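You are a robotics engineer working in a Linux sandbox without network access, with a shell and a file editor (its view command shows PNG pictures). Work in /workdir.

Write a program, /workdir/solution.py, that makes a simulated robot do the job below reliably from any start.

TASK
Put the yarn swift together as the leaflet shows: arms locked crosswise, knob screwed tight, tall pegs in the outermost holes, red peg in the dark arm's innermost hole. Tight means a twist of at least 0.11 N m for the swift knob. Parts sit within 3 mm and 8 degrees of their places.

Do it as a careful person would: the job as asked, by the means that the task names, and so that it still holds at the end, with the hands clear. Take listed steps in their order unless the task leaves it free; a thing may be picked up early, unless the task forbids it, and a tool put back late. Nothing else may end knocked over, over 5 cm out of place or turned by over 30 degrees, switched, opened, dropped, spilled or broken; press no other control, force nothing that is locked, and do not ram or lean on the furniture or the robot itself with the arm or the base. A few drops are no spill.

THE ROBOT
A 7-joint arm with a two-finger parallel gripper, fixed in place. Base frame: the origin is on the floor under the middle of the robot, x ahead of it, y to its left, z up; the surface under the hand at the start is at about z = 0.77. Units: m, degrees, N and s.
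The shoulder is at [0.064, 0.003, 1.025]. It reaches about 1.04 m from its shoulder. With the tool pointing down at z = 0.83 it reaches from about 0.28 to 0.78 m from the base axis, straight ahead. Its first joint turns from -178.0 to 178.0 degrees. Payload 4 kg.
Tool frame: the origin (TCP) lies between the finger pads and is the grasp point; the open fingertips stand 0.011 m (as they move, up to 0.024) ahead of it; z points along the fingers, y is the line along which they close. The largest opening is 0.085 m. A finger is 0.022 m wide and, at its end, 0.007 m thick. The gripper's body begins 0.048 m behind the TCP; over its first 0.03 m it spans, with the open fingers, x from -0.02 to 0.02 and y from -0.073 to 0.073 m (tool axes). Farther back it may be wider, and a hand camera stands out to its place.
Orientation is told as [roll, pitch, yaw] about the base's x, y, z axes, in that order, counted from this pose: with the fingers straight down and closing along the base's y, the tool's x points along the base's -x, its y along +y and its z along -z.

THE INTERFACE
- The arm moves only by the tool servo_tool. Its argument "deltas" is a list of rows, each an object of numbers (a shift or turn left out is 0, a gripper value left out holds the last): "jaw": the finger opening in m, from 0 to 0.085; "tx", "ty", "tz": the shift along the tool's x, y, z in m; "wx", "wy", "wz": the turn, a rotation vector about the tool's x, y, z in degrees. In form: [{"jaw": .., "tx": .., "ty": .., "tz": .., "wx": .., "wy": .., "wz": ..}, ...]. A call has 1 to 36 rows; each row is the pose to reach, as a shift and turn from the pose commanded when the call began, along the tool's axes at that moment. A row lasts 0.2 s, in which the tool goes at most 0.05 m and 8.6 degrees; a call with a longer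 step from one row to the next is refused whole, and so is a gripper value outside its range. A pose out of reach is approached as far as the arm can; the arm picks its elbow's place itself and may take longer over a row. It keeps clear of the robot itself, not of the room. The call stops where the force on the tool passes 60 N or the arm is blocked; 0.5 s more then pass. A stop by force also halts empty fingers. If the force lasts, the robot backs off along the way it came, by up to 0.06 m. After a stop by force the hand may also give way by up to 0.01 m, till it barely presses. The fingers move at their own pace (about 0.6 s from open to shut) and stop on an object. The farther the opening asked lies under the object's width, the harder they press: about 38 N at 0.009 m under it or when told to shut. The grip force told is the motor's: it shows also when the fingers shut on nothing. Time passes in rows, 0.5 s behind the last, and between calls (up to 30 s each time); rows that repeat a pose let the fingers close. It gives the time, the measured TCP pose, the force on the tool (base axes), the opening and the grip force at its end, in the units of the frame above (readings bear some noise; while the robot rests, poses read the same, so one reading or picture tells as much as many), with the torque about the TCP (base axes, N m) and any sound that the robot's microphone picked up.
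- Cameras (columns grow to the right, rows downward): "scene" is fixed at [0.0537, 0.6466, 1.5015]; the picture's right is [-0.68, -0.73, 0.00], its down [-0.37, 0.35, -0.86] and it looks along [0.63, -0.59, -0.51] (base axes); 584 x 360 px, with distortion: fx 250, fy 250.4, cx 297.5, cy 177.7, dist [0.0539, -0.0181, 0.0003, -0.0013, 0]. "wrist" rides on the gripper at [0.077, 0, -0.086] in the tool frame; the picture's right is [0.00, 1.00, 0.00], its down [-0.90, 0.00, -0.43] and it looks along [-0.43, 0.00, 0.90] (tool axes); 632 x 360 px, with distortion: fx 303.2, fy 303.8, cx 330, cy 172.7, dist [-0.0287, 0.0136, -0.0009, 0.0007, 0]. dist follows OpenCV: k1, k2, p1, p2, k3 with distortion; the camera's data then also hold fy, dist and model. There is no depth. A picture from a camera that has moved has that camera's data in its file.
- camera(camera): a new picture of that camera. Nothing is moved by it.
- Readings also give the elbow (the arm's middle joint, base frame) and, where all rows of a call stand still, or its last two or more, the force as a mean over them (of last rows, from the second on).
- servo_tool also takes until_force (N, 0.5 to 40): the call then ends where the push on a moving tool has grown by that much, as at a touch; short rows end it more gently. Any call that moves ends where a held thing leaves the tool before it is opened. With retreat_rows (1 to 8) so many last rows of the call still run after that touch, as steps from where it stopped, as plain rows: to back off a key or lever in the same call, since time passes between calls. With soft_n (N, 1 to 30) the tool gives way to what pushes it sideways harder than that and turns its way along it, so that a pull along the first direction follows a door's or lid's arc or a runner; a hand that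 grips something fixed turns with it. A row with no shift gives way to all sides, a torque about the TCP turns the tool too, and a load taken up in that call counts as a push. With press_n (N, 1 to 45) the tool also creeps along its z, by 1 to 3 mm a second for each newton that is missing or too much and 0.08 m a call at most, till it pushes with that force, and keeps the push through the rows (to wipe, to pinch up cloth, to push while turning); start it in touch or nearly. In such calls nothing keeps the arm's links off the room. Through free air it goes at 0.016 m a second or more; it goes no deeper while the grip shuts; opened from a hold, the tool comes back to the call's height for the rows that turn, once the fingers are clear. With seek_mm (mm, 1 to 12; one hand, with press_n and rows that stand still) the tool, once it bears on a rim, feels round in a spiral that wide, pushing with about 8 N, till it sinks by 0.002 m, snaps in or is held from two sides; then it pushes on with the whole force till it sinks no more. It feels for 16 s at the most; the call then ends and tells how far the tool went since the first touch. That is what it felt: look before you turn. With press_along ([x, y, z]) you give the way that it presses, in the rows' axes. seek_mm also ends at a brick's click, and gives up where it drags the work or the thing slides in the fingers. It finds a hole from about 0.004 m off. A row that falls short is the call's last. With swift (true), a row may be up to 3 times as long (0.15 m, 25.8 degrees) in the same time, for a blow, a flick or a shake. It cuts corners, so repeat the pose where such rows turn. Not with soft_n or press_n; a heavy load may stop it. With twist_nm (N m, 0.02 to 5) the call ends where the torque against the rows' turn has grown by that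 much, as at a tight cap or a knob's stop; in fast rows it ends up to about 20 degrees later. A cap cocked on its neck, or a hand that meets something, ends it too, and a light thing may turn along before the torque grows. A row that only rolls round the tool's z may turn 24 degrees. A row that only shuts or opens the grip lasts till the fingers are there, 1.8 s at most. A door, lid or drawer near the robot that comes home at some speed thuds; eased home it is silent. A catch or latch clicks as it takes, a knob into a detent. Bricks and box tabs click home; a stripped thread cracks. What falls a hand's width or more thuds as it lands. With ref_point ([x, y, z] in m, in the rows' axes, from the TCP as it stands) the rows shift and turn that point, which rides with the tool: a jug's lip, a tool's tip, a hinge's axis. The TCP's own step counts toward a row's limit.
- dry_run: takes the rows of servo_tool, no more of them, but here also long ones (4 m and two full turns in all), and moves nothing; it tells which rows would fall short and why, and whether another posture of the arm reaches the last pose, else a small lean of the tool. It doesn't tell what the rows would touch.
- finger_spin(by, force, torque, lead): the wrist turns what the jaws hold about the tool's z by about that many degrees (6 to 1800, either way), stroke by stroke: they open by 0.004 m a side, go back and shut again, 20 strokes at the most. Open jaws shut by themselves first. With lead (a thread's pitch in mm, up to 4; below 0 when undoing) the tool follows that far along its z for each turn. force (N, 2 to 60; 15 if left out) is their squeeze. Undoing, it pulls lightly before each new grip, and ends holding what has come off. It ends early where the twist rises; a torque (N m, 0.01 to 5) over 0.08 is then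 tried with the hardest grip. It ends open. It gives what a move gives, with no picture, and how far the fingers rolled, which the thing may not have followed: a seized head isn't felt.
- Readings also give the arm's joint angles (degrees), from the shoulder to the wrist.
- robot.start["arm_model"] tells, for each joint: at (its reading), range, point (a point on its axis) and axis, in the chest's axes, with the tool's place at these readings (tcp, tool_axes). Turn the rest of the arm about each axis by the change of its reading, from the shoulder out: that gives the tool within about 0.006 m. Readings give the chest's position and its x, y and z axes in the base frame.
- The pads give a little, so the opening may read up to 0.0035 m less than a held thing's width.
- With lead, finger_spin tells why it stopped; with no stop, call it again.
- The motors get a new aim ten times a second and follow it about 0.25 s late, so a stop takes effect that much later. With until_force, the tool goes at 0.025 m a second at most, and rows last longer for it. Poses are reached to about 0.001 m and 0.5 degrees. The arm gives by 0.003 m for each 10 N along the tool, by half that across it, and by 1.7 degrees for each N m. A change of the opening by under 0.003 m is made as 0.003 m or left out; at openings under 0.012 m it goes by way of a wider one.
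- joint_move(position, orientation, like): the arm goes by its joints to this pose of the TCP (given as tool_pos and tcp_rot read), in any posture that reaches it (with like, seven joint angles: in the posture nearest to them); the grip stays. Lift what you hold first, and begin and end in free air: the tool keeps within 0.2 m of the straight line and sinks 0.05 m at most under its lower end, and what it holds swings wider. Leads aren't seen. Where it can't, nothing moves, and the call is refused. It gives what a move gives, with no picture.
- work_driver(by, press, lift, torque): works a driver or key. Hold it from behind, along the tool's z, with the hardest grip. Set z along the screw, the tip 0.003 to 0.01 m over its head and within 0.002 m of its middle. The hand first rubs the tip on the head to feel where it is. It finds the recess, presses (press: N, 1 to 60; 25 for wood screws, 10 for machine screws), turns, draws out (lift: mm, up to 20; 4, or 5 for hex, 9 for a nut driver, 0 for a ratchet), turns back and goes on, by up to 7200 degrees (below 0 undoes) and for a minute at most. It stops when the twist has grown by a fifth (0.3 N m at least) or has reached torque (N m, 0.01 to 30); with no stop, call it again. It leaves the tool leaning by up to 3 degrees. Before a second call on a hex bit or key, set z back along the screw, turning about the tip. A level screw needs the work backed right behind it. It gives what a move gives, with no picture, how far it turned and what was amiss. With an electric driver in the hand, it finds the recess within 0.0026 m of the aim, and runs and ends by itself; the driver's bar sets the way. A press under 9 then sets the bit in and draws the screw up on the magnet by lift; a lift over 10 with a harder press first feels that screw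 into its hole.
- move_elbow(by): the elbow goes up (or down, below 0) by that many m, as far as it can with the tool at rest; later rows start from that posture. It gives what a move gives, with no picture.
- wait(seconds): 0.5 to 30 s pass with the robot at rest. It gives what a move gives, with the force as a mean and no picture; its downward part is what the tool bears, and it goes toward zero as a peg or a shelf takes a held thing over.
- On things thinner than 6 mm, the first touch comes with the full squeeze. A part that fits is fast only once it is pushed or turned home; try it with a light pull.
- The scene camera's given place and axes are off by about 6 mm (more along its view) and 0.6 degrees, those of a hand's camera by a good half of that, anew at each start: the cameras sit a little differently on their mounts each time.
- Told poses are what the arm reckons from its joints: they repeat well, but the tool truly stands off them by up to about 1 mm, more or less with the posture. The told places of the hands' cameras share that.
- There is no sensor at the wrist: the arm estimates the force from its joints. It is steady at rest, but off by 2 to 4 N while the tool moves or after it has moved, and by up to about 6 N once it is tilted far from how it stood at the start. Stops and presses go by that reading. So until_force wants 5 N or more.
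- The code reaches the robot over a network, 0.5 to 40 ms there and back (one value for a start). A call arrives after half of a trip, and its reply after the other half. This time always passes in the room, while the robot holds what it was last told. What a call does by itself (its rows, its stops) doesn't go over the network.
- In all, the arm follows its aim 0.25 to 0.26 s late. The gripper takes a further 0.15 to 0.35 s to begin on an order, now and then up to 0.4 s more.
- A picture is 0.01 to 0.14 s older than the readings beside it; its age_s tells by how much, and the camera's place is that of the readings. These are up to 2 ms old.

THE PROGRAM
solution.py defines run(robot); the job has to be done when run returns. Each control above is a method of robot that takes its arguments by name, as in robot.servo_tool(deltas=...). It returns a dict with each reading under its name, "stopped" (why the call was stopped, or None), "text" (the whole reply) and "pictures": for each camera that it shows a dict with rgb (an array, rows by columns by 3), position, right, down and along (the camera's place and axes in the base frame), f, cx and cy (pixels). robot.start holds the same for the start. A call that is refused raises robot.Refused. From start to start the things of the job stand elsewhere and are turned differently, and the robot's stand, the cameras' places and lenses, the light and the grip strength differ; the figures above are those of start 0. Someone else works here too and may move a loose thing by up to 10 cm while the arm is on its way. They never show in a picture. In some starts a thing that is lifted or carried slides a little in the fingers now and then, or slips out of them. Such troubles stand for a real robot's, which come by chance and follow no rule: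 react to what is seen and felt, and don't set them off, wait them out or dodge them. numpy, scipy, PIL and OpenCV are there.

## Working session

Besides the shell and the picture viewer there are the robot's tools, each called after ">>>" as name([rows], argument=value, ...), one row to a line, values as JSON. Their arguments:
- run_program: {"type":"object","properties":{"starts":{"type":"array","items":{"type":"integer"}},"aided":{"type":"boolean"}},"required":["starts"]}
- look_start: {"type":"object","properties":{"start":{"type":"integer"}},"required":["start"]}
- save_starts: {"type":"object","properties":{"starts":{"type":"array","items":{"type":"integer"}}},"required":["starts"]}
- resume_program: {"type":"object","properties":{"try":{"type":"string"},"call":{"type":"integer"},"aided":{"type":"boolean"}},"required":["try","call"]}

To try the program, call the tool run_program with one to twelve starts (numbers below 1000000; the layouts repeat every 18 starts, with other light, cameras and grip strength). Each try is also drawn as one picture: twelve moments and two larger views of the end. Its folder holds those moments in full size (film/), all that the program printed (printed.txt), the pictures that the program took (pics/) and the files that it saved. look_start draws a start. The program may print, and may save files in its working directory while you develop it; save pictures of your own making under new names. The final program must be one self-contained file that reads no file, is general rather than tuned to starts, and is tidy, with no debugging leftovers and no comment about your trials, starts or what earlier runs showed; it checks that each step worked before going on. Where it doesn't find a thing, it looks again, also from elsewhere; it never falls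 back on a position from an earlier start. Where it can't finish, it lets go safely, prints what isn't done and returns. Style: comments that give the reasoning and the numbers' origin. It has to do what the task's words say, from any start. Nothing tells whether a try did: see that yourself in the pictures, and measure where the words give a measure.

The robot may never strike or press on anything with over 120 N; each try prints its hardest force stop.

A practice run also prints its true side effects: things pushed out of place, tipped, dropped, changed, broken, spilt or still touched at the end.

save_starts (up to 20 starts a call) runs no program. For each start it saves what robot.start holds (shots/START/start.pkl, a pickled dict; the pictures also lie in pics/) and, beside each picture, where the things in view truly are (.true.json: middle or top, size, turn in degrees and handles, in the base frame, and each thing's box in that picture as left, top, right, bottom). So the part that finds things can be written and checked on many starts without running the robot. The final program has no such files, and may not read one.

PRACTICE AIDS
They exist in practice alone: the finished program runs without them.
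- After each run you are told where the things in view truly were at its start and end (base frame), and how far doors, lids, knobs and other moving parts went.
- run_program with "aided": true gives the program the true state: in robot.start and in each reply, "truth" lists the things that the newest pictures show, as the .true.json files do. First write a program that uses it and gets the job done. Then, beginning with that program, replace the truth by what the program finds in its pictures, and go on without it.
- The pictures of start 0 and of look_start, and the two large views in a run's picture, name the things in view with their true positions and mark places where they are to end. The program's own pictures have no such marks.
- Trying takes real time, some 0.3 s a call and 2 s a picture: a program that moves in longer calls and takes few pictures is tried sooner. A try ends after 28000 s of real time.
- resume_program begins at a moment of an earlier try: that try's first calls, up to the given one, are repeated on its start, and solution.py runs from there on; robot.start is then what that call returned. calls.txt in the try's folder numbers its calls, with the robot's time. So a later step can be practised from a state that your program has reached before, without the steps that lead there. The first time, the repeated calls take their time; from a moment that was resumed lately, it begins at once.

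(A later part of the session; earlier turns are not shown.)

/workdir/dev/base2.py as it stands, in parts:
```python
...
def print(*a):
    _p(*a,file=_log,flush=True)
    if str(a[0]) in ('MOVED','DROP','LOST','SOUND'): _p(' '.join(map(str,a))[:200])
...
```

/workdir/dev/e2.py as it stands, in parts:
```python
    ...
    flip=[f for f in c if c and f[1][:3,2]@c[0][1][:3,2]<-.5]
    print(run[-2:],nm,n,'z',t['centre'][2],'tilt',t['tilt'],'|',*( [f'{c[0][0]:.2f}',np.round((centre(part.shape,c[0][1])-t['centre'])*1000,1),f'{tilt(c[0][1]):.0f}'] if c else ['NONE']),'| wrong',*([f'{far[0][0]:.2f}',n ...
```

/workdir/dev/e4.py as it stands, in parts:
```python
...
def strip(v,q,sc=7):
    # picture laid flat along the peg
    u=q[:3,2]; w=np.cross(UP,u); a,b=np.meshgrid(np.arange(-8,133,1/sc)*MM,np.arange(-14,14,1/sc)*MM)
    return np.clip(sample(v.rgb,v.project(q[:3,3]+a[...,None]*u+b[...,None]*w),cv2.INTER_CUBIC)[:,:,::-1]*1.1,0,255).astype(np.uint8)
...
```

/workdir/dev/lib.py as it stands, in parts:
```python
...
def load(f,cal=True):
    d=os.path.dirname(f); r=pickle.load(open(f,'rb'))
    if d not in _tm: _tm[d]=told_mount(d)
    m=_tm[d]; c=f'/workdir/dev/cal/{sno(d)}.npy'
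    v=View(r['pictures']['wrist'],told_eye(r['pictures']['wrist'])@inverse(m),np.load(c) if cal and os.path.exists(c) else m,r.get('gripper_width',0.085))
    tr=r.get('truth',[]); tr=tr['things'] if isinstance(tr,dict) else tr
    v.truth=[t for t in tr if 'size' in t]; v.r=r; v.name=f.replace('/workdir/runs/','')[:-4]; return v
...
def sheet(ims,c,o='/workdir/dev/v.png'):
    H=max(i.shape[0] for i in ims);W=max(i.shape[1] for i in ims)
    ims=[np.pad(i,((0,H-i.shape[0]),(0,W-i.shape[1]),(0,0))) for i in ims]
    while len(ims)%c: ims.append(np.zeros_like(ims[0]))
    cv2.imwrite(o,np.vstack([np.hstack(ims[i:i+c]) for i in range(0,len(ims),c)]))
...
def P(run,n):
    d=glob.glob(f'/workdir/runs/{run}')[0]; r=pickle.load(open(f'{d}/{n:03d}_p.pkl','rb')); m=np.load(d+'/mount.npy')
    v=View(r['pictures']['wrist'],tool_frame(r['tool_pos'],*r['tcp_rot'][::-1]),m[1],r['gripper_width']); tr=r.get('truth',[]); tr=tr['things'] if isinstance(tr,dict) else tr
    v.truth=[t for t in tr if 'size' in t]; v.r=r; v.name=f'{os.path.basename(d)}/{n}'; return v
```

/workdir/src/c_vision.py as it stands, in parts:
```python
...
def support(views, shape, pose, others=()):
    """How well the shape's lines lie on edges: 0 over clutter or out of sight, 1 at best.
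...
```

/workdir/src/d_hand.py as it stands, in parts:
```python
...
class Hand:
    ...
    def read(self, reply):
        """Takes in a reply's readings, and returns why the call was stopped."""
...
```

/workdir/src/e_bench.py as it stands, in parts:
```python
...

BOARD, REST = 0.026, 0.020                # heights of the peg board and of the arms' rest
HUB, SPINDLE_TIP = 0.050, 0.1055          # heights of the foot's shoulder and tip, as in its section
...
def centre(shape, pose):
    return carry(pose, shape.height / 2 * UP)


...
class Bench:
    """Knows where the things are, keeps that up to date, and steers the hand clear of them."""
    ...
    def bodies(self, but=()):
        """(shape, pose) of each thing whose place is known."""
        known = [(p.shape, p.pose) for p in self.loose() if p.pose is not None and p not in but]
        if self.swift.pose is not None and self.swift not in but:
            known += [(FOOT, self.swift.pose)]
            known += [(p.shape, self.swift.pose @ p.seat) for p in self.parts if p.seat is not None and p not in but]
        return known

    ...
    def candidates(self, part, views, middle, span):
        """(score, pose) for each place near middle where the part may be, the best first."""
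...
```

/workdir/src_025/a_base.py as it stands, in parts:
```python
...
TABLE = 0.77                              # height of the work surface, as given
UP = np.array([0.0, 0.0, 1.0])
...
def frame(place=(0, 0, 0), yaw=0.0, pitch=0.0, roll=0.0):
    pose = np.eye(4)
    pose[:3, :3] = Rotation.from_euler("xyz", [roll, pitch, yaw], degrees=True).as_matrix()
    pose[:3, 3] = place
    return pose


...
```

```bash
cd /workdir; grep -E "PICK knob|CALL servo|SETBACK|follow knob|cand knob" runs/031_start13/log.txt | cut -c1-220; echo; grep -E "PICK brass|CALL servo|SETBACK|follow brass|cand brass" runs/031_start31/log.txt | cut -c1-220 | head -30; echo;  grep -E "PICK tall|CALL servo|SETBACK|follow tall|cand tall" runs/031_start5/log.txt | cut -c1-220 | tail -26
```

```text
[ 102.7 c51 p22]   cand knob 3 0.6 0.78 [0.505, 0.466, 0.796] t0 | 0.62 [0.504, 0.475, 0.77] t0 | 0.56 [0.773, 0.417, 0.796] t0 err [ 1.3 -1.   0.5] tilt 0.0/0
[ 126.5 c58 p25]   cand knob 3 0.14 0.80 [0.505, 0.467, 0.796] t0 | 0.57 [0.51, 0.471, 0.77] t0 err [ 1.4 -0.4  0.5] tilt 0.0/0
[ 235.2 c119 p47] PICK knob [0.505, 0.467, 0.796] tilt 0 heading 0
[ 239.5 c121 p48]   follow knob 0.73 err [ 1.3 -0.7  0.5] tilt 0.0/0 moved 0.4 -0.0
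[ 242.7 c123 p49]   follow knob 0.69 err [ 1.3 -0.8  0.5] tilt 0.0/0 moved 0.1 0.0
[ 248.7 c127 p49] SETBACK INJECTED drop of the knob
[ 309.0 c154 p61]   cand knob 3 0.14 0.66 [0.475, 0.447, 0.851] t180 | 0.66 [0.492, 0.446, 0.793] t27 | 0.62 [0.49, 0.444, 0.801] t180 err [-6.5  1.7 24.5] tilt 180.0/180
[ 309.0 c154 p61] PICK knob [0.475, 0.447, 0.851] tilt 180 heading 0
[ 345.1 c157 p62] SETBACK the knob is no longer where it was
[ 345.1 c157 p62]   follow knob -0.02 err [-6.5  1.7 24.5] tilt 180.0/180 moved 0.0 0.0
[ 406.1 c185 p74]   cand knob 3 0.14 0.89 [0.483, 0.445, 0.827] t180 | 0.84 [0.482, 0.445, 0.829] t178 | 0.84 [0.482, 0.445, 0.828] t178 err [ 1.2 -0.2  0.5] tilt 180.0/180
[ 406.1 c185 p74] PICK knob [0.483, 0.445, 0.827] tilt 180 heading -0
[ 441.9 c188 p75]   follow knob 0.82 err [ 1.4 -0.9  0.5] tilt 180.0/180 moved 0.8 -0.0
[ 445.1 c190 p76]   follow knob 0.75 err [ 1.1 -1.2  0.5] tilt 180.0/180 moved 0.4 -0.0
[ 471.6 c200 p79] CALL servo_tool stopped in row 9: the force on the tool changed by as much as was asked; the commanded pose now lies on the row's line, as far along as the tool got [0.5456, 0.4661, 0.8428] [-1.0, 1.5, 
[ 474.5 c202 p79] PICK knob [0.54, 0.471, 0.814] tilt 90 heading -45
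[ 478.7 c204 p80] SETBACK the knob is no longer where it was
[ 478.7 c204 p80]   follow knob 0.02 err [-24.2  26.1   3. ] tilt 90.0/180 moved 0.0 0.0
[ 551.5 c238 p95]   cand knob 3 0.14 0.89 [0.576, 0.433, 0.827] t180 | 0.85 [0.575, 0.433, 0.827] t177 | 0.85 [0.575, 0.433, 0.826] t177 err [ 0.5 -0.5  0.5] tilt 180.0/180
[ 551.5 c238 p95] PICK knob [0.576, 0.433, 0.827] tilt 180 heading -0
[ 585.4 c240 p96]   follow knob 0.84 err [ 0.8 -1.5  0.5] tilt 180.0/180 moved 1.0 -0.0
[ 588.6 c242 p97]   follow knob 0.76 err [ 0.2 -1.8  0.5] tilt 180.0/180 moved 0.7 -0.0
[ 616.2 c252 p100] CALL servo_tool stopped in row 10: the force on the tool changed by as much as was asked; the commanded pose now lies on the row's line, as far along as the tool got [0.5465, 0.4662, 0.8406] [-2.0, 0.6
[ 619.3 c254 p100] PICK knob [0.54, 0.471, 0.814] tilt 90 heading -45
[ 629.5 c258 p101] SETBACK the knob is no longer where it was
[ 629.5 c258 p101]   follow knob 0.03 err [-10.2  -6.9   1. ] tilt 90.0/90 moved 0.0 0.0
[ 700.7 c291 p116]   cand knob 3 0.14 0.59 [0.573, 0.475, 0.804] t54 | 0.55 [0.552, 0.48, 0.814] t90 | 0.54 [0.562, 0.467, 0.796] t0 err [1.8 1.  0.6] tilt 54.0/90
[ 700.7 c291 p116] PICK knob [0.573, 0.475, 0.804] tilt 54 heading -146
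[ 734.2 c293 p117] SETBACK the knob is no longer where it was
[ 734.2 c293 p117]   follow knob 0.27 err [1.8 1.  0.6] tilt 54.0/90 moved 0.0 0.0
[ 805.3 c326 p132]   cand knob 3 0.14 0.58 [0.552, 0.48, 0.814] t90 | 0.55 [0.553, 0.481, 0.811] t90 | 0.55 [0.573, 0.475, 0.804] t54 err [0.1 0.8 1. ] tilt 90.0/90
[ 805.3 c326 p132] PICK knob [0.552, 0.48, 0.814] tilt 90 heading -54
[ 840.5 c328 p133]   follow knob 0.64 err [ 0.9 -0.2  1. ] tilt 90.0/90 moved 1.3 -0.9
[ 843.7 c330 p134]   follow knob 0.70 err [ 0.7 -0.1  1. ] tilt 90.0/90 moved 0.2 -0.1
[1170.1 c421 p163] SETBACK INJECTED drop of the red peg

[  70.0 c38 p16]   cand brass disc 3 0.6 0.81 [0.575, 0.536, 0.796] t0 | 0.80 [0.577, 0.55, 0.77] t0 err [ 0.8 -0.1  0. ] tilt 0.0/0
[  79.1 c44 p19]   cand brass disc 3 0.14 0.82 [0.574, 0.536, 0.796] t0 | 0.67 [0.585, 0.546, 0.77] t0 err [-0.1  0.5  0. ] tilt 0.0/0
[ 125.9 c58 p25] PICK brass disc [0.574, 0.536, 0.796] tilt 0 heading 0
[ 136.7 c60 p26]   follow brass disc 0.82 err [-0.3  0.4  0. ] tilt 0.0/0 moved 0.2 -0.0
[ 139.9 c62 p27]   follow brass disc 0.77 err [0.1 0.3 0. ] tilt 0.0/0 moved 0.5 -0.0
[ 146.3 c66 p27] SETBACK INJECTED drop of the brass disc
[ 238.6 c107 p45]   cand brass disc 3 0.14 0.38 [0.537, 0.472, 0.796] t0 | 0.38 [0.534, 0.471, 0.793] t23 | 0.36 [0.535, 0.467, 0.82] t0 err [  1.7   3.2 -13. ] tilt 0.0/35
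[ 238.6 c107 p45]   cand brass disc 3 0.6 0.64 [0.532, 0.476, 0.79] t29 | 0.54 [0.53, 0.465, 0.818] t24 | 0.49 [0.53, 0.461, 0.828] t25 err [  0.1   7.5 -19.6] tilt 29.3/35
[ 238.6 c107 p45]   cand brass disc 3 0.14 0.38 [0.534, 0.47, 0.794] t23 | 0.38 [0.537, 0.472, 0.796] t0 | 0.36 [0.535, 0.467, 0.82] t0 err [  1.4   1.3 -15.1] tilt 23.1/35
[ 238.6 c107 p45]   cand brass disc 3 0.14 0.39 [0.534, 0.471, 0.794] t23 | 0.38 [0.537, 0.472, 0.796] t0 | 0.36 [0.535, 0.467, 0.82] t0 err [  1.4   1.5 -15.6] tilt 23.0/35
[ 238.6 c107 p45]   cand brass disc 3 0.14 0.38 [0.537, 0.472, 0.796] t0 | 0.36 [0.535, 0.467, 0.82] t0 err [  1.7   3.5 -13. ] tilt 0.0/35
[ 295.0 c123 p52]   cand brass disc 3 0.14 0.37 [0.537, 0.471, 0.796] t0 | 0.37 [0.535, 0.469, 0.82] t0 | 0.36 [0.535, 0.472, 0.791] t15 err [  2.5   2.4 -13. ] tilt 0.0/35
[ 295.0 c123 p52]   cand brass disc 4 0.6 0.41 [0.527, 0.188, 0.82] t0 err [  -8.5 -281.3   11. ] tilt 0.0/35
[ 314.3 c129 p55]   cand brass disc 3 0.14 0.46 [0.528, 0.189, 0.82] t0 err [  -7.4 -279.9   11. ] tilt 0.0/35
[ 314.3 c129 p55] PICK brass disc [0.528, 0.189, 0.82] tilt 0 heading 0
[ 322.3 c131 p56] SETBACK the brass disc is no longer where it was
[ 322.3 c131 p56]   follow brass disc 0.06 err [  -7.4 -279.9   11. ] tilt 0.0/35 moved 0.0 0.0
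[ 405.3 c172 p74]   cand brass disc 3 0.14 0.41 [0.528, 0.188, 0.82] t0 err [  -7.1 -280.6   11. ] tilt 0.0/35
[ 405.3 c172 p74]   cand brass disc 3 0.6 0.62 [0.532, 0.475, 0.792] t30 | 0.53 [0.53, 0.464, 0.819] t25 | 0.48 [0.538, 0.475, 0.796] t0 err [  0.    6.8 -17.6] tilt 29.9/35
[ 405.3 c172 p74]   cand brass disc 3 0.14 0.39 [0.537, 0.473, 0.796] t0 | 0.37 [0.535, 0.467, 0.82] t0 err [  1.9   3.6 -13. ] tilt 0.0/35
[ 405.3 c172 p74]   cand brass disc 3 0.14 0.39 [0.537, 0.472, 0.796] t0 | 0.38 [0.534, 0.471, 0.793] t22 | 0.37 [0.535, 0.467, 0.82] t0 err [  1.8   3.3 -13. ] tilt 0.0/35
[ 405.3 c172 p74]   cand brass disc 3 0.14 0.39 [0.537, 0.473, 0.796] t0 | 0.36 [0.535, 0.467, 0.82] t0 err [  2.    3.5 -13. ] tilt 0.0/35
[ 459.2 c187 p81]   cand brass disc 3 0.14 0.41 [0.528, 0.189, 0.82] t0 err [  -7.1 -279.9   11. ] tilt 0.0/35
[ 459.2 c187 p81]   cand brass disc 4 0.6 0.36 [0.526, 0.188, 0.82] t0 err [  -8.8 -281.1   11. ] tilt 0.0/35
[ 459.2 c187 p81]   cand brass disc 3 0.14 0.41 [0.528, 0.189, 0.82] t0 err [  -6.9 -279.9   11. ] tilt 0.0/35
[ 501.9 c203 p88]   cand brass disc 3 0.14 0.42 [0.527, 0.189, 0.82] t0 | 0.36 [0.53, 0.189, 0.823] t10 err [  -7.5 -280.2   11. ] tilt 0.0/35
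[ 501.9 c203 p88]   cand brass disc 4 0.6 0.64 [0.532, 0.187, 0.831] t4 | 0.64 [0.531, 0.189, 0.82] t0 | 0.63 [0.533, 0.187, 0.834] t3 err [  -2.5 -281.5   21.5] tilt 4.5/35
[ 501.9 c203 p88]   cand brass disc 3 0.14 0.41 [0.528, 0.189, 0.82] t0 err [  -7.3 -280.1   11. ] tilt 0.0/35
[ 501.9 c203 p88]   cand brass disc 3 0.14 0.41 [0.528, 0.189, 0.82] t0 err [  -7.4 -280.1   11. ] tilt 0.0/35
[ 501.9 c203 p88]   cand brass disc 3 0.14 0.41 [0.528, 0.189, 0.82] t0 err [  -7.4 -280.1   11. ] tilt 0.0/35

[1204.4 c414 p159]   cand tall peg 3 0.14 0.41 [0.44, 0.447, 0.858] t90 | 0.40 [0.441, 0.561, 0.778] t90 | 0.40 [0.467, 0.461, 0.804] t90 err [-33.8 295.3  80.1] tilt 90.0/90
[1204.4 c414 p159]   cand tall peg 3 0.14 0.41 [0.44, 0.447, 0.858] t90 | 0.40 [0.441, 0.561, 0.778] t90 | 0.40 [0.44, 0.382, 0.778] t90 err [-33.8 295.2  80.1] tilt 90.0/90
[1204.4 c414 p159]   cand tall peg 3 0.6 0.52 [0.442, 0.56, 0.778] t90 | 0.51 [0.439, 0.567, 0.762] t89 | 0.49 [0.456, 0.324, 0.846] t91 err [-93.9 341.4   0.1] tilt 90.0/90
[1239.6 c420 p162]   cand tall peg 3 0.14 0.47 [0.421, 0.475, 0.858] t90 | 0.47 [0.413, 0.54, 0.778] t90 | 0.45 [0.421, 0.475, 0.857] t92 err [-53.  310.1  80.1] tilt 90.0/90
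[1239.6 c420 p162] PICK tall peg [0.421, 0.475, 0.858] tilt 90 heading -8
[1273.5 c423 p163] SETBACK the tall peg is no longer where it was
[1273.5 c423 p163]   follow tall peg 0.27 err [-53.  310.1  80.1] tilt 90.0/90 moved 0.0 0.0
[1337.0 c445 p172]   cand tall peg 3 0.14 0.41 [0.44, 0.448, 0.858] t90 | 0.41 [0.44, 0.561, 0.778] t90 | 0.41 [0.439, 0.382, 0.778] t90 err [-33.8 295.3  80.1] tilt 90.1/90
[1337.0 c445 p172]   cand tall peg 3 0.14 0.41 [0.44, 0.447, 0.858] t90 | 0.41 [0.439, 0.381, 0.778] t90 | 0.41 [0.44, 0.561, 0.778] t90 err [-33.7 295.   80.1] tilt 90.1/90
[1337.0 c445 p172]   cand tall peg 3 0.6 0.52 [0.441, 0.56, 0.778] t90 | 0.52 [0.817, 0.454, 0.778] t90 | 0.52 [0.439, 0.567, 0.762] t89 err [-93.6 341.2   0.1] tilt 90.1/90
[1372.2 c451 p175]   cand tall peg 3 0.14 0.48 [0.413, 0.539, 0.778] t90 | 0.45 [0.43, 0.476, 0.778] t90 | 0.44 [0.429, 0.504, 0.858] t90 err [-60.3 383.3   0.1] tilt 89.9/90
[1372.2 c451 p175] PICK tall peg [0.413, 0.539, 0.778] tilt 90 heading 0
[1403.8 c453 p176] SETBACK the tall peg is no longer where it was
[1403.8 c453 p176]   follow tall peg 0.08 err [-60.3 383.3   0.1] tilt 89.9/90 moved 0.0 0.0
[1475.4 c481 p188]   cand tall peg 3 0.14 0.55 [0.441, 0.373, 0.892] t117 | 0.46 [0.447, 0.509, 0.778] t90 | 0.45 [0.445, 0.411, 0.804] t90 err [-95.3 273.1  85.9] tilt 116.8/90
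[1475.4 c481 p188] PICK tall peg [0.441, 0.373, 0.892] tilt 117 heading 91
[1505.5 c483 p189]   follow tall peg 0.31 err [-93.2 274.9  85.9] tilt 116.8/90 moved 3.0 0.3
[1509.5 c485 p190] SETBACK the tall peg is no longer where it was
[1509.5 c485 p190]   follow tall peg 0.20 err [-93.2 274.9  85.9] tilt 116.8/90 moved 0.0 0.0
[1582.4 c513 p202]   cand tall peg 3 0.14 0.42 [0.447, 0.41, 0.804] t90 | 0.41 [0.44, 0.561, 0.778] t90 | 0.40 [0.464, 0.479, 0.796] t90 err [-28.8 271.1  26.1] tilt 90.0/90
[1582.4 c513 p202]   cand tall peg 3 0.14 0.41 [0.439, 0.381, 0.778] t90 | 0.41 [0.44, 0.446, 0.858] t90 | 0.40 [0.441, 0.561, 0.778] t90 err [-96.6 288.    0.1] tilt 90.0/90
[1582.4 c513 p202]   cand tall peg 3 0.6 0.52 [0.46, 0.296, 0.858] t90 | 0.52 [0.782, 0.423, 0.828] t90 | 0.51 [0.784, 0.426, 0.823] t87 err [-76.3 202.7  80.1] tilt 90.1/90
[1582.4 c513 p202]   cand tall peg 3 0.14 0.49 [0.461, 0.263, 0.858] t90 | 0.44 [0.46, 0.254, 0.858] t90 | 0.42 [0.447, 0.41, 0.804] t90 err [-30.4  63.7  80.1] tilt 90.1/90
[1582.4 c513 p202] PICK tall peg [0.461, 0.263, 0.858] tilt 90 heading -44
[1617.9 c515 p203] SETBACK the tall peg is no longer where it was
[1617.9 c515 p203]   follow tall peg 0.00 err [-30.4  63.7  80.1] tilt 90.1/90 moved 0.0 0.0
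```

```bash
cd /workdir; for f in runs/*/log.txt; do python3 - "$f" <<'E'
import sys,re
f=sys.argv[1]; last=None
for l in open(f):
    if 'PICK' in l: last=l.strip()
    if 'CALL servo_tool' in l and 'left the tool' in l:
        m=re.search(r'in row (\d+).*?\[([-\d., ]+)\]',l)
        print(f[5:-8],l[:18],'row',m.group(1),m.group(2),'|',last[:80] if last else '')
E
done; grep -l "slipped" runs/*/printed.txt | wc -l; ls runs | wc -l; cat runs/*/printed.txt | grep slipped | sort | uniq -c
```

```text
020_start10 [ 179.1 c73 p29] C row 4 0.5691, -0.4054, 0.8552 | [ 168.7 c67 p27] PICK light arm [0.605, -0.402, 0.79]
020_start7 [ 221.5 c100 p39]  row 4 0.544, -0.3982, 0.8546 | [ 211.3 c94 p37] PICK light arm [0.579, -0.394, 0.79]
021_start14 [ 527.9 c175 p63]  row 8 0.4647, 0.3397, 0.9829 | [ 512.3 c167 p61] PICK tall peg [0.386, 0.367, 0.779]
021_start21 [ 198.7 c86 p33] C row 4 0.6172, -0.2779, 0.8549 | [ 186.9 c79 p31] PICK dark arm [0.653, -0.284, 0.79]
021_start22 [ 194.8 c82 p33] C row 6 0.637, 0.0469, 1.0429 | [ 134.5 c51 p22] PICK brass disc [0.634, 0.328, 0.796]
021_start22 [ 671.8 c238 p87]  row 8 0.5837, 0.2919, 0.9816 | [ 657.1 c230 p85] PICK tall peg [0.49, 0.31, 0.779]
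022_start23 [  91.0 c44 p18] C row 4 0.6232, 0.4518, 0.8608 | [  74.2 c38 p16] PICK brass disc [0.625, 0.45, 0.796]
024_start23 [ 178.6 c80 p32] C row 4 0.7049, -0.3368, 0.8544 | [ 166.6 c73 p30] PICK light arm [0.743, -0.327, 0.79] tilt 0 heading 0
024_start23 [ 316.2 c146 p59]  row 4 0.691, -0.2719, 0.8543 | [ 304.6 c139 p57] PICK dark arm [0.726, -0.264, 0.79] tilt 0 heading 0
024_start25 [ 195.1 c89 p35] C row 4 0.5435, -0.3971, 0.8547 | [ 182.9 c82 p33] PICK light arm [0.579, -0.392, 0.79] tilt 0 heading 0
025_start10 [ 191.2 c80 p32] C row 4 0.5695, -0.4056, 0.855 | [ 180.2 c74 p30] PICK light arm [0.605, -0.402, 0.79] tilt 0 heading 0
025_start14 [ 536.0 c182 p66]  row 10 0.5083, 0.32, 0.9825 | [ 520.2 c174 p64] PICK tall peg [0.386, 0.367, 0.779] tilt 0 heading -159
028_start39 [ 178.5 c85 p35] C row 4 0.6057, -0.3438, 0.9318 | [ 166.4 c78 p33] PICK light arm [0.643, -0.349, 0.79] tilt 0 heading 0
028_start39 [ 315.9 c149 p62]  row 4 0.6176, -0.2787, 0.8551 | [ 305.6 c143 p60] PICK dark arm [0.654, -0.284, 0.79] tilt 0 heading 0
029_start13 [ 205.6 c96 p38] C row 5 0.5612, -0.1512, 0.9364 | [ 193.4 c89 p36] PICK dark arm [0.625, -0.161, 0.79] tilt 0 heading 0
029_start7 [ 309.5 c138 p55]  row 4 0.5433, -0.3979, 0.8549 | [ 297.4 c131 p53] PICK light arm [0.579, -0.393, 0.79] tilt 0 heading 0
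030_start13 [ 149.3 c64 p27] C row 4 0.5733, 0.5351, 0.8614 | [ 129.4 c58 p25] PICK brass disc [0.574, 0.535, 0.796] tilt 0 heading 0
14
103
      2 Setback: the brass disc slipped out of the fingers.
      4 Setback: the dark arm slipped out of the fingers.
      8 Setback: the light arm slipped out of the fingers.
      3 Setback: the tall peg slipped out of the fingers.
```

```bash
cd /workdir; grep -n -E "SETBACK INJECTED drop of the tall" runs/031_start5/log.txt; awk '/SETBACK INJECTED drop of the tall/{n++} n>=3' runs/031_start5/log.txt | head -40 | cut -c1-230; cd dev; cat > g3.py <<'E'
from lib import *
import sys
ims=[]
for n in map(int,sys.argv[2:]):
    v=P(sys.argv[1],n)
    im=np.clip(v.rgb[:,:,::-1],0,255).astype(np.uint8).copy(); cv2.putText(im,str(n),(3,12),0,0.5,(0,255,255),1); ims.append(im)
sheet(ims,2)
E
```

```text
144:[ 582.6 c194 p72] SETBACK INJECTED drop of the tall peg
183:[ 723.1 c248 p93] SETBACK INJECTED drop of the tall peg
207:[ 833.1 c284 p107] SETBACK INJECTED drop of the tall peg
[ 833.1 c284 p107] SETBACK INJECTED drop of the tall peg
[ 836.4 c286 p107] CALL servo_tool None [0.5563, 0.3436, 0.9903] [1.2, 0.1, -0.8] 0.0424 ['heard: thud']
[ 843.8 c288 p107]   at [0.502, -0.29, 1.12, 150.0, 22.0, 0.0] [-33, 13, 2, 81, -2, 63, 5]
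[ 847.4 c290 p108]   at [0.58, 0.0, 1.12, 180.0, 22.0, 0.0] [-9, 13, -11, 82, 4, 63, -3]
[ 850.9 c292 p109]   at [0.492, 0.307, 1.12, 212.0, 22.0, 0.0] [17, 16, -26, 80, 12, 64, -13]
[ 850.9 c293 p110]   cand foot 3 0.6 0.70 [0.646, 0.082, 0.77] t0 err [ 1.8  0.8 -0.2] tilt 0.0/0
[ 867.5 c294 p110]   at [0.599, 0.025, 1.0, 182.39, 24.237, 0.0] [-6, 19, -12, 98, 7, 39, -6]
[ 869.4 c296 p111]   at [0.592, 0.099, 1.0, 189.473, 31.867, 0.0] [1, 16, -12, 107, 11, 26, -11]
[ 871.1 c298 p112]   at [0.556, 0.096, 1.0, 189.829, 22.0, 0.0] [0, 16, -14, 102, 8, 41, -8]
[ 871.1 c299 p113]   cand foot 3 0.14 0.76 [0.644, 0.082, 0.77] t0 err [ 0.4  0.9 -0.2] tilt 0.0/0
[ 871.1 c299 p113]   cand red peg 3 0.6 0.58 [0.549, 0.459, 0.779] t0 err [0.4 1.5 0.5] tilt 0.1/0
[ 886.9 c300 p113]   at [0.489, 0.348, 1.0, 215.45, 34.866, 0.0] [26, 17, -19, 108, 24, 23, -26]
[ 888.8 c302 p114]   at [0.447, 0.401, 1.0, 221.909, 38.0, 0.0] [35, 17, -16, 110, 29, 18, -32]
[ 890.5 c304 p115]   at [0.444, 0.403, 1.0, 222.203, 26.789, 0.0] [30, 21, -24, 98, 20, 37, -22]
[ 890.5 c305 p116]   cand red peg 3 0.14 0.72 [0.549, 0.458, 0.779] t0 err [0.1 1.1 0.5] tilt 0.2/0
[ 890.5 c305 p116]   cand tall peg 3 0.14 0.66 [0.48, 0.466, 0.779] t0 err [-0.3  0.6 -0.5] tilt 0.5/0
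[ 895.2 c306 p116]   at [0.503, 0.247, 1.0, 206.129, 22.0, 0.0] [14, 17, -20, 101, 12, 42, -14]
[ 897.4 c308 p117]   at [0.498, 0.334, 1.0, 213.832, 22.929, 0.0] [23, 22, -22, 94, 16, 43, -17]
[ 899.3 c310 p118]   at [0.422, 0.287, 1.0, 214.255, 22.0, 0.0] [20, 11, -24, 109, 12, 40, -15]
[ 899.3 c311 p119]   cand tall peg 3 0.14 0.68 [0.551, 0.358, 0.804] t90 | 0.65 [0.551, 0.358, 0.805] t90 | 0.65 [0.551, 0.358, 0.805] t90 err [-0.1  0.8  0.1] tilt 90.1/90
[ 899.3 c311 p119]   cand tall peg 3 0.14 0.46 [0.443, 0.418, 0.778] t90 | 0.45 [0.443, 0.534, 0.778] t90 | 0.45 [0.442, 0.329, 0.778] t90 err [-38.1  15.9 -63.9] tilt 90.2/0
[ 899.3 c311 p119] PICK tall peg [0.48, 0.466, 0.779] tilt 0 heading -113
[ 933.9 c312 p119]   at [0.479, 0.468, 0.952, 279.916, -17.605, 0.274] [48, 61, -26, 30, 34, 105, 41]
[ 933.9 c313 p120]   follow tall peg 0.67 err [-0.5  0.1 -0.5] tilt 0.4/0 moved 0.7 0.0
[ 938.2 c315 p121]   follow tall peg 0.63 err [-0.5  0.  -0.5] tilt 0.5/0 moved 0.1 -0.0
[ 941.1 c317 p121] PUT tall peg
[ 947.8 c319 p121]   at [0.507, -0.076, 0.982, 168.192, -18.038, 0.151] [-16, 37, -12, 70, 6, 92, -7]
[ 947.8 c320 p122]   grip tall peg 0.59 err [ 0.2  0.  -0. ] tilt 0.4/1 w 0.0161 in tool [27.3  0.1 93.2]
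[ 947.8 c320 p122]   follow foot 0.74 err [ 0.4  0.9 -0.2] tilt 0.0/0 moved 0.0 -0.1
[ 949.8 c322 p123]   grip tall peg 0.55 err [ 0.6 -0.   0.3] tilt 0.3/0 w 0.0161 in tool [27.2  0.1 93.1]
[ 949.8 c322 p123]   follow foot 0.77 err [ 0.4  0.9 -0.2] tilt 0.0/0 moved 0.0 0.2
[ 952.4 c324 p124]   sits tall peg True 0.58 err [ 1.2 -0.8 -0.1] tilt 0.2/0 off nominal [ 0.6 -0.8  0. ]
[ 955.5 c327 p125]   sits tall peg True 0.73 err [-0.3  0.6  0.5] tilt 0.2/0 off nominal [ 0.1 -0.5  0. ]
[ 955.5 c327 p125] PICK tall peg [0.551, 0.358, 0.804] tilt 90 heading -131
[ 961.1 c329 p125]   at [0.504, 0.304, 0.897, 228.942, 0.0, 0.0] [19, 42, -27, 79, 20, 64, 0]
[ 961.1 c330 p126]   follow tall peg 0.70 err [0.  0.8 0.1] tilt 90.2/90 moved 0.2 0.0
[ 965.1 c332 p127]   follow tall peg 0.74 err [0.1 0.6 0.1] tilt 90.4/90 moved 0.1 0.1
[ 972.5 c335 p127]   at [0.635, 0.141, 1.09, 228.908, 0.0, 0.0] [6, 44, -26, 35, 18, 103, 28]
[ 972.5 c336 p128]   grip tall peg 0.64 err [0.3 0.4 0.5] tilt 90.3/90 w 0.0151 in tool [71.6  0.3 16.6]
[ 974.5 c337 p128]   at [0.674, 0.077, 1.09, 228.908, 0.0, 0.0] [1, 46, -25, 31, 18, 105, 35]
```

```bash
cd /workdir/dev; python g3.py 031_start5 109 110 111 112 113 119
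```

```text
(no output)
```

View /workdir/dev/v.png

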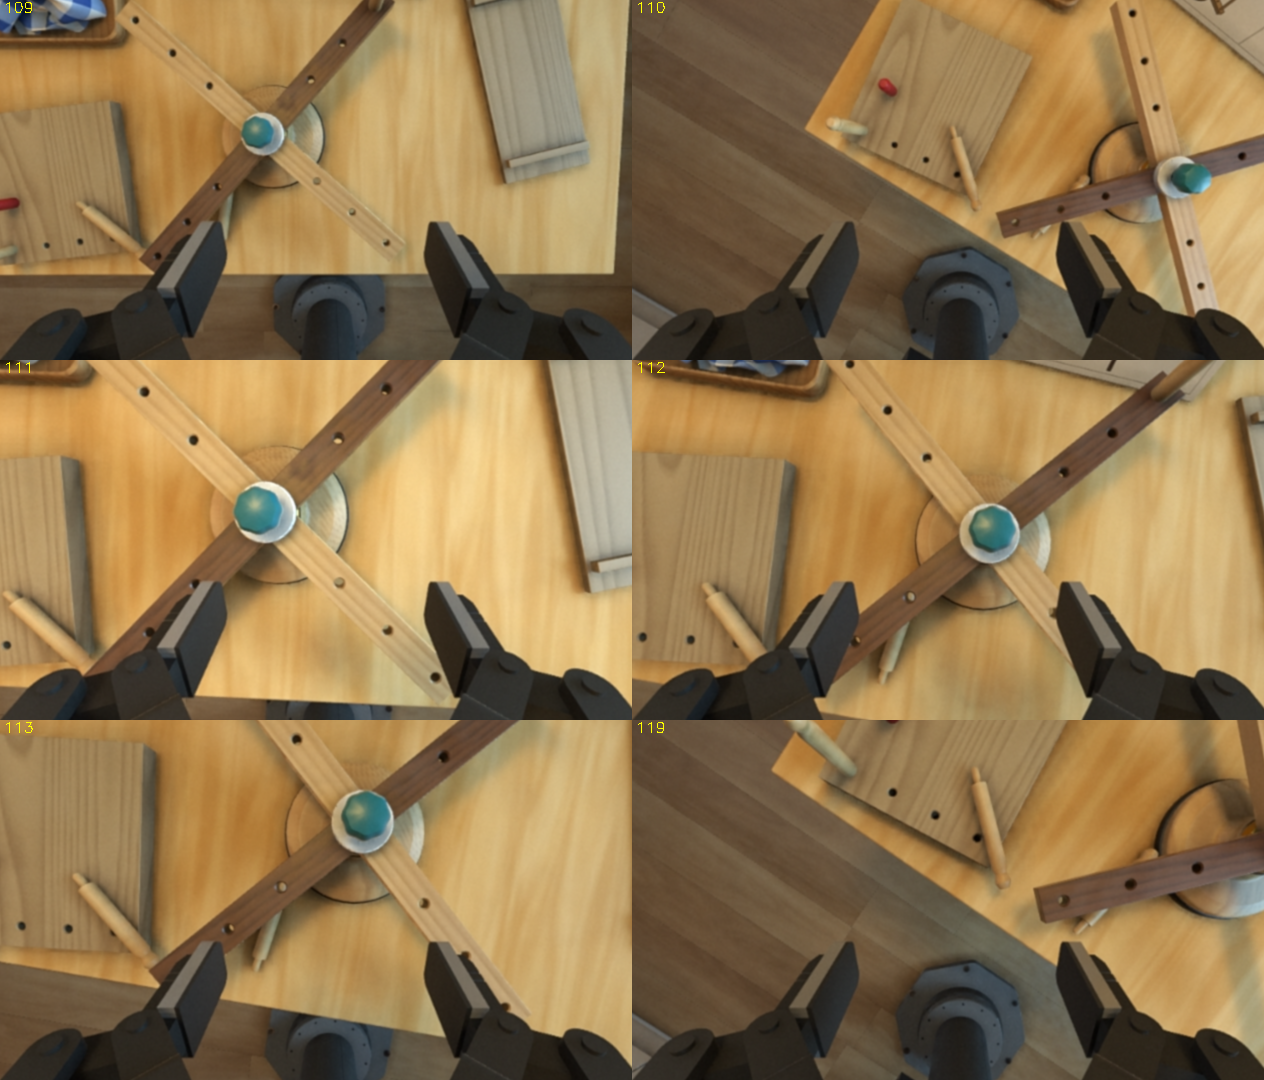

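```bash
cd /workdir/dev; cat drops.py; (timeout 560 python e2.py 0 > /tmp/e2_0.txt 2>&1 &  timeout 560 python e2.py 1 > /tmp/e2_1.txt 2>&1; wait); cat /tmp/e2_0.txt /tmp/e2_1.txt | sort -k2,3 | cut -c1-170
```

```text
from lib import *
import re
NAME={'brass disc':'brass bearing disc','white collar':'white collar','knob':'swift knob','tall peg':'tall swift peg','red peg':'short red peg'}
def drops(pat='022'):
    for f in sorted(glob.glob(f'/workdir/runs/{pat}_start*/log.txt')):
        run=f.split('/')[-2]
        for l in open(f):
            m=re.search(r'DROP ([a-z ]+) (\d+) (\[[^\]]*\])',l)
            if m: yield run,m.group(1),int(m.group(2)),np.array(eval(m.group(3)))
if __name__=='__main__':
    ims=[]; seen={}
    for run,nm,n,spot in drops():
        v=P(run,n); T=[t for t in v.truth if t['name']==NAME[nm] and not (nm=='tall peg' and abs(t['centre'][2]-.8415)<.002) and (run,tuple(t['centre'])) not in seen]
        if not T: print(run,nm,'none'); continue
        t=min(T,key=lambda t:np.linalg.norm(t['centre'][:2]-spot)); seen[run,tuple(t['centre'])]=1
        print(run[-2:],nm,n,'off %.0f'%(1000*np.linalg.norm(t['centre'][:2]-spot)),'z',t['centre'][2],'tilt',t['tilt'],end=' | ')
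        if t['tilt']>3 or t['centre'][2]>.82:
            c=v.project(np.array(t['centre'])); im=overlay(v,[],sc=2); im=cv2.getRectSubPix(im,(256,200),tuple(map(float,c*2))); cv2.putText(im,f"{run[-2:]} {nm} {t['tilt']} {t['centre'][2]}",(3,12),0,.4,(0,255,255)); ims.append(im)
    sheet(ims,5)
24 brass disc 21 z 0.808 tilt 14 | 0.69 [0.9 0.2 0.1] 14 | wrong 0.53 [-3.  1. 10.] 8 flip  5s
25 brass disc 21 z 0.802 tilt 0 | 0.94 [-0.9  0.2  0. ] 0 | wrong 0.57 [-2. -1. 24.] 0 flip  5s
26 brass disc 21 z 0.81 tilt 18 | 0.71 [-0.6 -0.2 -2.5] 16 | wrong 0.51 [ 0.  1. 16.] 0 flip  5s
27 brass disc 19 z 0.81 tilt 20 | 0.71 [-0.3  0.   0. ] 19 | wrong 0.51 [ 1.  2. 16.] 0 flip  5s
28 brass disc 21 z 0.802 tilt 0 | 0.94 [-0.4 -0.6  0. ] 0 | wrong 0.61 [-4. -3. 24.] 0 flip  5s
29 brass disc 19 z 0.802 tilt 0 | 0.88 [-1.   0.2  0. ] 0 | wrong 0.64 [-12.  -7.  24.] 0 flip  5s
30 brass disc 21 z 0.808 tilt 14 | 0.75 [-0.1  0.5 -2.1] 15 | wrong 0.67 [0. 4. 6.] 16 flip  5s
27 knob 25 z 0.813 tilt 90 | 0.62 [-0.7  0.3  1. ] 90 | wrong 0.59 [-1.  2.  1.] 54 flip 0.50 31s
23 knob 26 z 0.811 tilt 0 | 0.79 [-0.2 -0.2  0.5] 0 | wrong 0.60 [ 1. -2. -1.] 39 flip 0.60 32s
26 knob 27 z 0.814 tilt 162 | 0.76 [-0.7 -0.1  0.4] 164 | wrong 0.70 [-0. -0. -2.] 0 flip 0.70 31s
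30 knob 27 z 0.785 tilt 180 | 0.84 [-0.4  0.6  0.5] 180 | wrong 0.79 [-1.  1. -4.] 18 flip 0.79 32s
24 knob 28 z 0.811 tilt 0 | 0.82 [ 0.3 -0.5  0.5] 0 | wrong 0.63 [-2.  0.  2.] 41 flip 0.57 31s
25 knob 31 z 0.811 tilt 180 | 0.88 [-0.4  0.5  0.5] 180 | wrong 0.75 [-1.  1. -3.] 18 flip 0.75 32s
28 knob 31 z 0.813 tilt 90 | 0.75 [-0.9 -0.7  1. ] 90 | wrong 0.56 [-1.  1. -1.] 0 flip 0.56 32s
23 red peg 41 z 0.828 tilt 0 | 0.68 [-0.5 -0.4  0.5] 0 | wrong 0.50 [  3.  -0. -16.] 0 flip  17s
24 red peg 43 z 0.828 tilt 0 | 0.77 [0.8 0.2 0.5] 0 | wrong 0.53 [  2.  -0. -16.] 0 flip  16s
25 red peg 46 z 0.828 tilt 0 | 0.74 [-0.8 -0.3  0.5] 0 | wrong 0.58 [-1. -0. -6.] 0 flip  16s
26 red peg 42 z 0.828 tilt 0 | 0.74 [ 0.1 -0.1  0.5] 0 | wrong 0.43 [ -0.   0. -16.] 0 flip  15s
28 red peg 46 z 0.821 tilt 13 | 0.66 [-0.4 -0.1 -1.3] 14 | wrong flip  15s
29 red peg 37 z 0.828 tilt 0 | 0.73 [-0.4 -0.4  0.5] 0 | wrong 0.55 [  5.   2. -16.] 0 flip  18s
30 red peg 42 z 0.828 tilt 0 | 0.74 [-0.4 -0.1  0.5] 0 | wrong 0.51 [ -1.   1. -16.] 0 flip  15s
23 tall peg 31 z 0.778 tilt 90 | 0.57 [-1.4  0.2  1.4] 92 | wrong 0.53 [-9. 17.  0.] 90 flip 0.50 20s
24 tall peg 33 z 0.789 tilt 101 | 0.68 [ 0.8 -0.  -0.6] 101 | wrong 0.53 [  2.  -1. -11.] 90 flip 0.37 22s
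24 tall peg 38 z 0.801 tilt 113 | 0.74 [ 0.6 -1.2  1. ] 112 | wrong 0.55 [-5. 15.  8.] 110 flip 0.50 21s
25 tall peg 36 z 0.778 tilt 90 | 0.70 [-0.   0.6 -1. ] 90 | wrong 0.53 [ 11. 144.  50.] 90 flip 0.57 23s
25 tall peg 41 z 0.858 tilt 0 | 0.58 [-0.4 -0.1  0.5] 0 | wrong 0.47 [ 83. -82. -46.] 92 flip  22s
26 tall peg 32 z 0.778 tilt 90 | 0.52 [-0.3  0.1  0.1] 90 | wrong 0.48 [-16.  -2.  18.] 104 flip 0.47 20s
26 tall peg 37 z 0.858 tilt 0 | 0.55 [-0.8 -0.5  0.5] 0 | wrong 0.44 [-92. 137. -88.] 93 flip  21s
27 tall peg 30 z 0.778 tilt 90 | 0.69 [-1.5 -0.2  0.1] 90 | wrong 0.44 [-33.  11.   0.] 90 flip 0.43 21s
27 tall peg 35 z 0.778 tilt 90 | 0.54 [-30.  -36.7  26.1] 90 | wrong 0.54 [-30. -37.  26.] 90 flip 0.45 20s
28 tall peg 36 z 0.778 tilt 90 | 0.57 [-0.5  0.2  0.1] 90 | wrong 0.52 [-7.  3.  0.] 90 flip 0.44 22s
28 tall peg 41 z 0.789 tilt 101 | 0.64 [-1.   0.1 -0.7] 101 | wrong 0.50 [ -1.  -1. -11.] 90 flip 0.47 19s
29 tall peg 27 z 0.778 tilt 90 | 0.55 [ 1.1 -0.   0.1] 90 | wrong 0.44 [ 1. 16.  0.] 90 flip 0.43 23s
29 tall peg 32 z 0.008 tilt 90 | 0.44 [286.1 -78.6 796.1] 90 | wrong 0.44 [286. -79. 796.] 90 flip 0.38 22s
30 tall peg 32 z 0.778 tilt 90 | 0.47 [1.2 1.2 0.1] 90 | wrong 0.46 [-6. 33. 26.] 90 flip 0.47 22s
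30 tall peg 37 z 0.794 tilt 95 | 0.62 [-0.6  0.2  1.1] 95 | wrong 0.52 [-2.  1. 10.] 90 flip 0.38 23s
23 white collar 21 z 0.801 tilt 0 | 0.93 [ 0.  -0.4  0. ] 0 | wrong 0.61 [-8. -4. 24.] 0 flip  5s
25 white collar 26 z 0.801 tilt 0 | 0.96 [-0.7  0.8  0. ] 0 | wrong 0.51 [-2.  2. 24.] 0 flip  5s
28 white collar 26 z 0.775 tilt 180 | 0.96 [-0.7 -0.1  0. ] 0 | wrong 0.63 [-3.  5. 26.] 0 flip  5s
```

```bash
cd /workdir/dev; cat > wset.py <<'E'
from lib import *
import re
NAME={'foot':'swift foot','brass disc':'brass bearing disc','light arm':'light swift arm','dark arm':'dark swift arm','white collar':'white collar','knob':'swift knob','tall peg':'tall swift peg','red peg':'short red peg'}
def wides(run):
    """picture numbers of the first-round wide sets"""
    L=open(f'/workdir/runs/{run}/log.txt').read().split('\n'); out=[]; why=None
    for l in L:
        m=re.match(r'\[ *[\d.]+ c\d+ p(-?\d+)\] (.*)',l)
        if not m: continue
        if 'SETBACK' in l: why=m.group(2)[8:]
        if re.match(r' +at \[0.502, -0.29, 1.12',m.group(2)): out.append((int(m.group(1))+1,why))
    return out
def cases():
    for f in sorted(glob.glob('/workdir/runs/0[23]*/log.txt')):
        run=f.split('/')[-2]
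        if not os.path.exists(f'/workdir/runs/{run}/mount.npy'): continue
        W=wides(run); seen=set()
        for n,why in W[2:]:
            try: V=[P(run,n+k) for k in range(3)]
            except Exception as e: continue
            T={(t['name'],tuple(t['centre'])):t for v in V for t in v.truth}
            for k,t in T.items():
                if 'peg' in t['name'] and 'board' not in t['name'] and t['tilt']>30 and t['centre'][2]>.7 and k not in seen:
                    seen.add(k); yield run,W[1][0],n,t
if __name__=='__main__':
    C=list(cases()); pickle.dump(C,open('wset.pkl','wb'))
    for run,n0,n,t in C: print(run,n0,n,t['name'],t['centre'],t['tilt'])
E
python wset.py
```

```text
021_start14 10 64 tall swift peg [0.477, 0.281, 0.804] 90
021_start22 10 88 tall swift peg [0.506, 0.237, 0.804] 90
023_start24 11 98 tall swift peg [0.478, 0.191, 0.778] 90
023_start24 11 115 tall swift peg [0.541, 0.25, 0.804] 90
024_start23 11 121 tall swift peg [0.628, 0.352, 0.804] 90
024_start23 11 138 tall swift peg [0.529, 0.37, 0.804] 90
024_start23 11 164 short red peg [0.541, 0.349, 0.804] 90
024_start25 11 135 short red peg [0.463, 0.29, 0.804] 90
024_start26 11 99 tall swift peg [0.446, 0.202, 0.799] 112
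024_start26 11 113 tall swift peg [0.529, 0.297, 0.804] 90
024_start26 11 153 tall swift peg [0.382, 0.332, 0.804] 90
024_start26 11 214 short red peg [0.481, 0.358, 0.804] 90
024_start27 11 120 short red peg [0.438, 0.42, 0.804] 90
025_start14 11 67 tall swift peg [0.522, 0.421, 0.804] 90
027_start31 11 69 tall swift peg [0.426, 0.026, 0.778] 90
027_start31 11 91 tall swift peg [0.45, 0.012, 0.778] 90
027_start31 11 91 tall swift peg [0.423, 0.029, 0.778] 90
027_start31 11 113 tall swift peg [0.451, -0.078, 0.778] 90
027_start31 11 113 tall swift peg [0.446, 0.016, 0.778] 90
027_start31 11 142 tall swift peg [0.402, 0.047, 0.778] 90
029_start2 11 134 short red peg [0.401, 0.303, 0.804] 90
029_start7 11 148 tall swift peg [0.413, 0.326, 0.804] 90
029_start7 11 168 short red peg [0.455, 0.312, 0.804] 90
031_start13 11 164 short red peg [0.525, 0.495, 0.804] 90
031_start5 11 94 tall swift peg [0.51, 0.31, 0.804] 90
031_start5 11 108 tall swift peg [0.536, 0.156, 0.778] 90
```

```bash
cd /workdir/dev; cat > g4.py <<'E'
from wset import *
import sys
def bench_of(V,skip,V0=()):
    b=Bench(type('H',(),{'held':None})()); T={(t['name'],tuple(np.round(t['centre'],2))):t for v in V for t in v.truth}
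    for t in [t for v in [*V0,*V] for t in v.truth]:
        if t['name']=='peg board': b.board=frame([*t['centre'][:2],TABLE+BOARD],t['yaw']+90)
    free=list(b.parts); me=next(p for p in free if NAME[p.name]==skip['name']); free.remove(me)
    for t in T.values():
        if np.linalg.norm(np.subtract(t['centre'],skip['centre']))<.004: continue
        if t['name']=='swift foot': b.swift.pose=frame([*t['centre'][:2],TABLE]); continue
        p=next((p for p in free if NAME.get(p.name)==t['name']),None)
        if not p: continue
        free.remove(p)
        if t['tilt']<10 or t['tilt']>170: p.pose=frame(t['centre'],t['yaw'],t['tilt'])@frame(-p.shape.height/2*UP)
        else: p.pose=max(((support(V,p.shape,q),q) for y in range(0,360,3) for q in [frame(t['centre'],y,t['tilt'])@frame(-p.shape.height/2*UP)]),key=lambda f:f[0])[1]
    me.upset=True
    return b,me
if __name__=='__main__':
  C=pickle.load(open('wset.pkl','rb'))
  for run,n0,n,t in C[int(sys.argv[1])::2]:
    V=[P(run,n+k) for k in range(3)]; V0=[P(run,n0+k) for k in range(3)]
    b,part=bench_of(V,t,V0); t0=time.time()
    tp=max(((support(V,part.shape,q,b.bodies()),q) for y in range(0,360,2) for q in [frame(t['centre'],y,t['tilt'])@frame(-part.shape.height/2*UP)]),key=lambda f:f[0])
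    b.first=V0
    c=b.candidates(part,V,np.array([.55,0]),.6)
    d=[np.linalg.norm(centre(part.shape,p)[:2]-t['centre'][:2])<.03 for s,p in c]
    old=[support(V0,part.shape,p) for s,p in c]
    c2=sorted([(s-max(o,0),k) for (s,p),o,k in zip(c,old,d)],reverse=True)
    def rep(sc,d): 
        r=d.index(True) if True in d else -1; f=d.index(False) if False in d else -1
        return f"rank {r:2d} true {sc[r] if r>=0 else 0:.2f} false {sc[f] if f>=0 else 0:.2f}"
    print(run,n,part.name,t['centre'][2],f'raw {tp[0]:.2f}/{support(V0,part.shape,tp[1]):.2f} |',rep([s for s,_ in c],d),'|',rep([s for s,_ in c2],[k for _,k in c2]),f'{time.time()-t0:.0f}s',flush=True)
E
(timeout 570 python g4.py 0 > /tmp/a0.txt 2>&1 &  timeout 570 python g4.py 1 > /tmp/a1.txt 2>&1; wait); cat /tmp/a0.txt /tmp/a1.txt | sort -k3,5 | cut -c1-170
```

```text
024_start23 164 red peg 0.804 raw 0.46/-0.05 | rank  0 true 0.61 false 0.00 | rank  0 true 0.61 false 0.00 39s
024_start25 135 red peg 0.804 raw 0.47/-0.04 | rank  0 true 0.64 false 0.00 | rank  0 true 0.64 false 0.00 38s
024_start26 214 red peg 0.804 raw 0.29/0.05 | rank  0 true 0.48 false 0.00 | rank  0 true 0.44 false 0.00 39s
024_start27 120 red peg 0.804 raw 0.53/0.05 | rank  0 true 0.68 false 0.00 | rank  0 true 0.63 false 0.00 42s
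029_start2 134 red peg 0.804 raw 0.48/0.02 | rank  0 true 0.74 false 0.00 | rank  0 true 0.73 false 0.00 37s
023_start24 98 tall peg 0.778 raw 0.29/-0.01 | rank -1 true 0.00 false 0.52 | rank -1 true 0.00 false 0.52 54s
027_start31 113 tall peg 0.778 raw 0.41/0.02 | rank  3 true 0.51 false 0.53 | rank  1 true 0.49 false 0.50 50s
027_start31 113 tall peg 0.778 raw 0.44/0.19 | rank  0 true 0.56 false 0.53 | rank 20 true 0.37 false 0.50 43s
027_start31 142 tall peg 0.778 raw 0.48/0.00 | rank  0 true 0.67 false 0.52 | rank  0 true 0.66 false 0.50 51s
027_start31 69 tall peg 0.778 raw 0.43/0.01 | rank  4 true 0.60 false 0.66 | rank  0 true 0.60 false 0.45 52s
027_start31 91 tall peg 0.778 raw 0.40/-0.01 | rank  6 true 0.53 false 0.68 | rank  0 true 0.53 false 0.46 52s
027_start31 91 tall peg 0.778 raw 0.48/-0.02 | rank  3 true 0.64 false 0.68 | rank  0 true 0.64 false 0.52 45s
024_start26 99 tall peg 0.799 raw 0.32/-0.06 | rank  6 true 0.49 false 0.54 | rank  1 true 0.49 false 0.52 54s
021_start14 64 tall peg 0.804 raw 0.63/-0.06 | rank  0 true 0.78 false 0.57 | rank  0 true 0.78 false 0.47 55s
021_start22 88 tall peg 0.804 raw 0.46/-0.01 | rank  0 true 0.68 false 0.51 | rank  0 true 0.68 false 0.46 56s
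023_start24 115 tall peg 0.804 raw 0.46/-0.09 | rank  0 true 0.66 false 0.62 | rank  0 true 0.66 false 0.43 55s
024_start23 121 tall peg 0.804 raw 0.58/-0.09 | rank  0 true 0.75 false 0.51 | rank  0 true 0.75 false 0.44 55s
024_start23 138 tall peg 0.804 raw 0.57/0.06 | rank  0 true 0.75 false 0.53 | rank  0 true 0.70 false 0.50 56s
024_start26 113 tall peg 0.804 raw 0.46/-0.07 | rank  0 true 0.69 false 0.53 | rank  0 true 0.69 false 0.44 54s
024_start26 153 tall peg 0.804 raw 0.57/0.04 | rank  0 true 0.77 false 0.52 | rank  0 true 0.73 false 0.50 54s
025_start14 67 tall peg 0.804 raw 0.52/-0.07 | rank  0 true 0.66 false 0.57 | rank  0 true 0.66 false 0.46 56s
029_start7 148 tall peg 0.804 raw 0.44/0.01 | rank  0 true 0.60 false 0.54 | rank  0 true 0.59 false 0.42 52s
```

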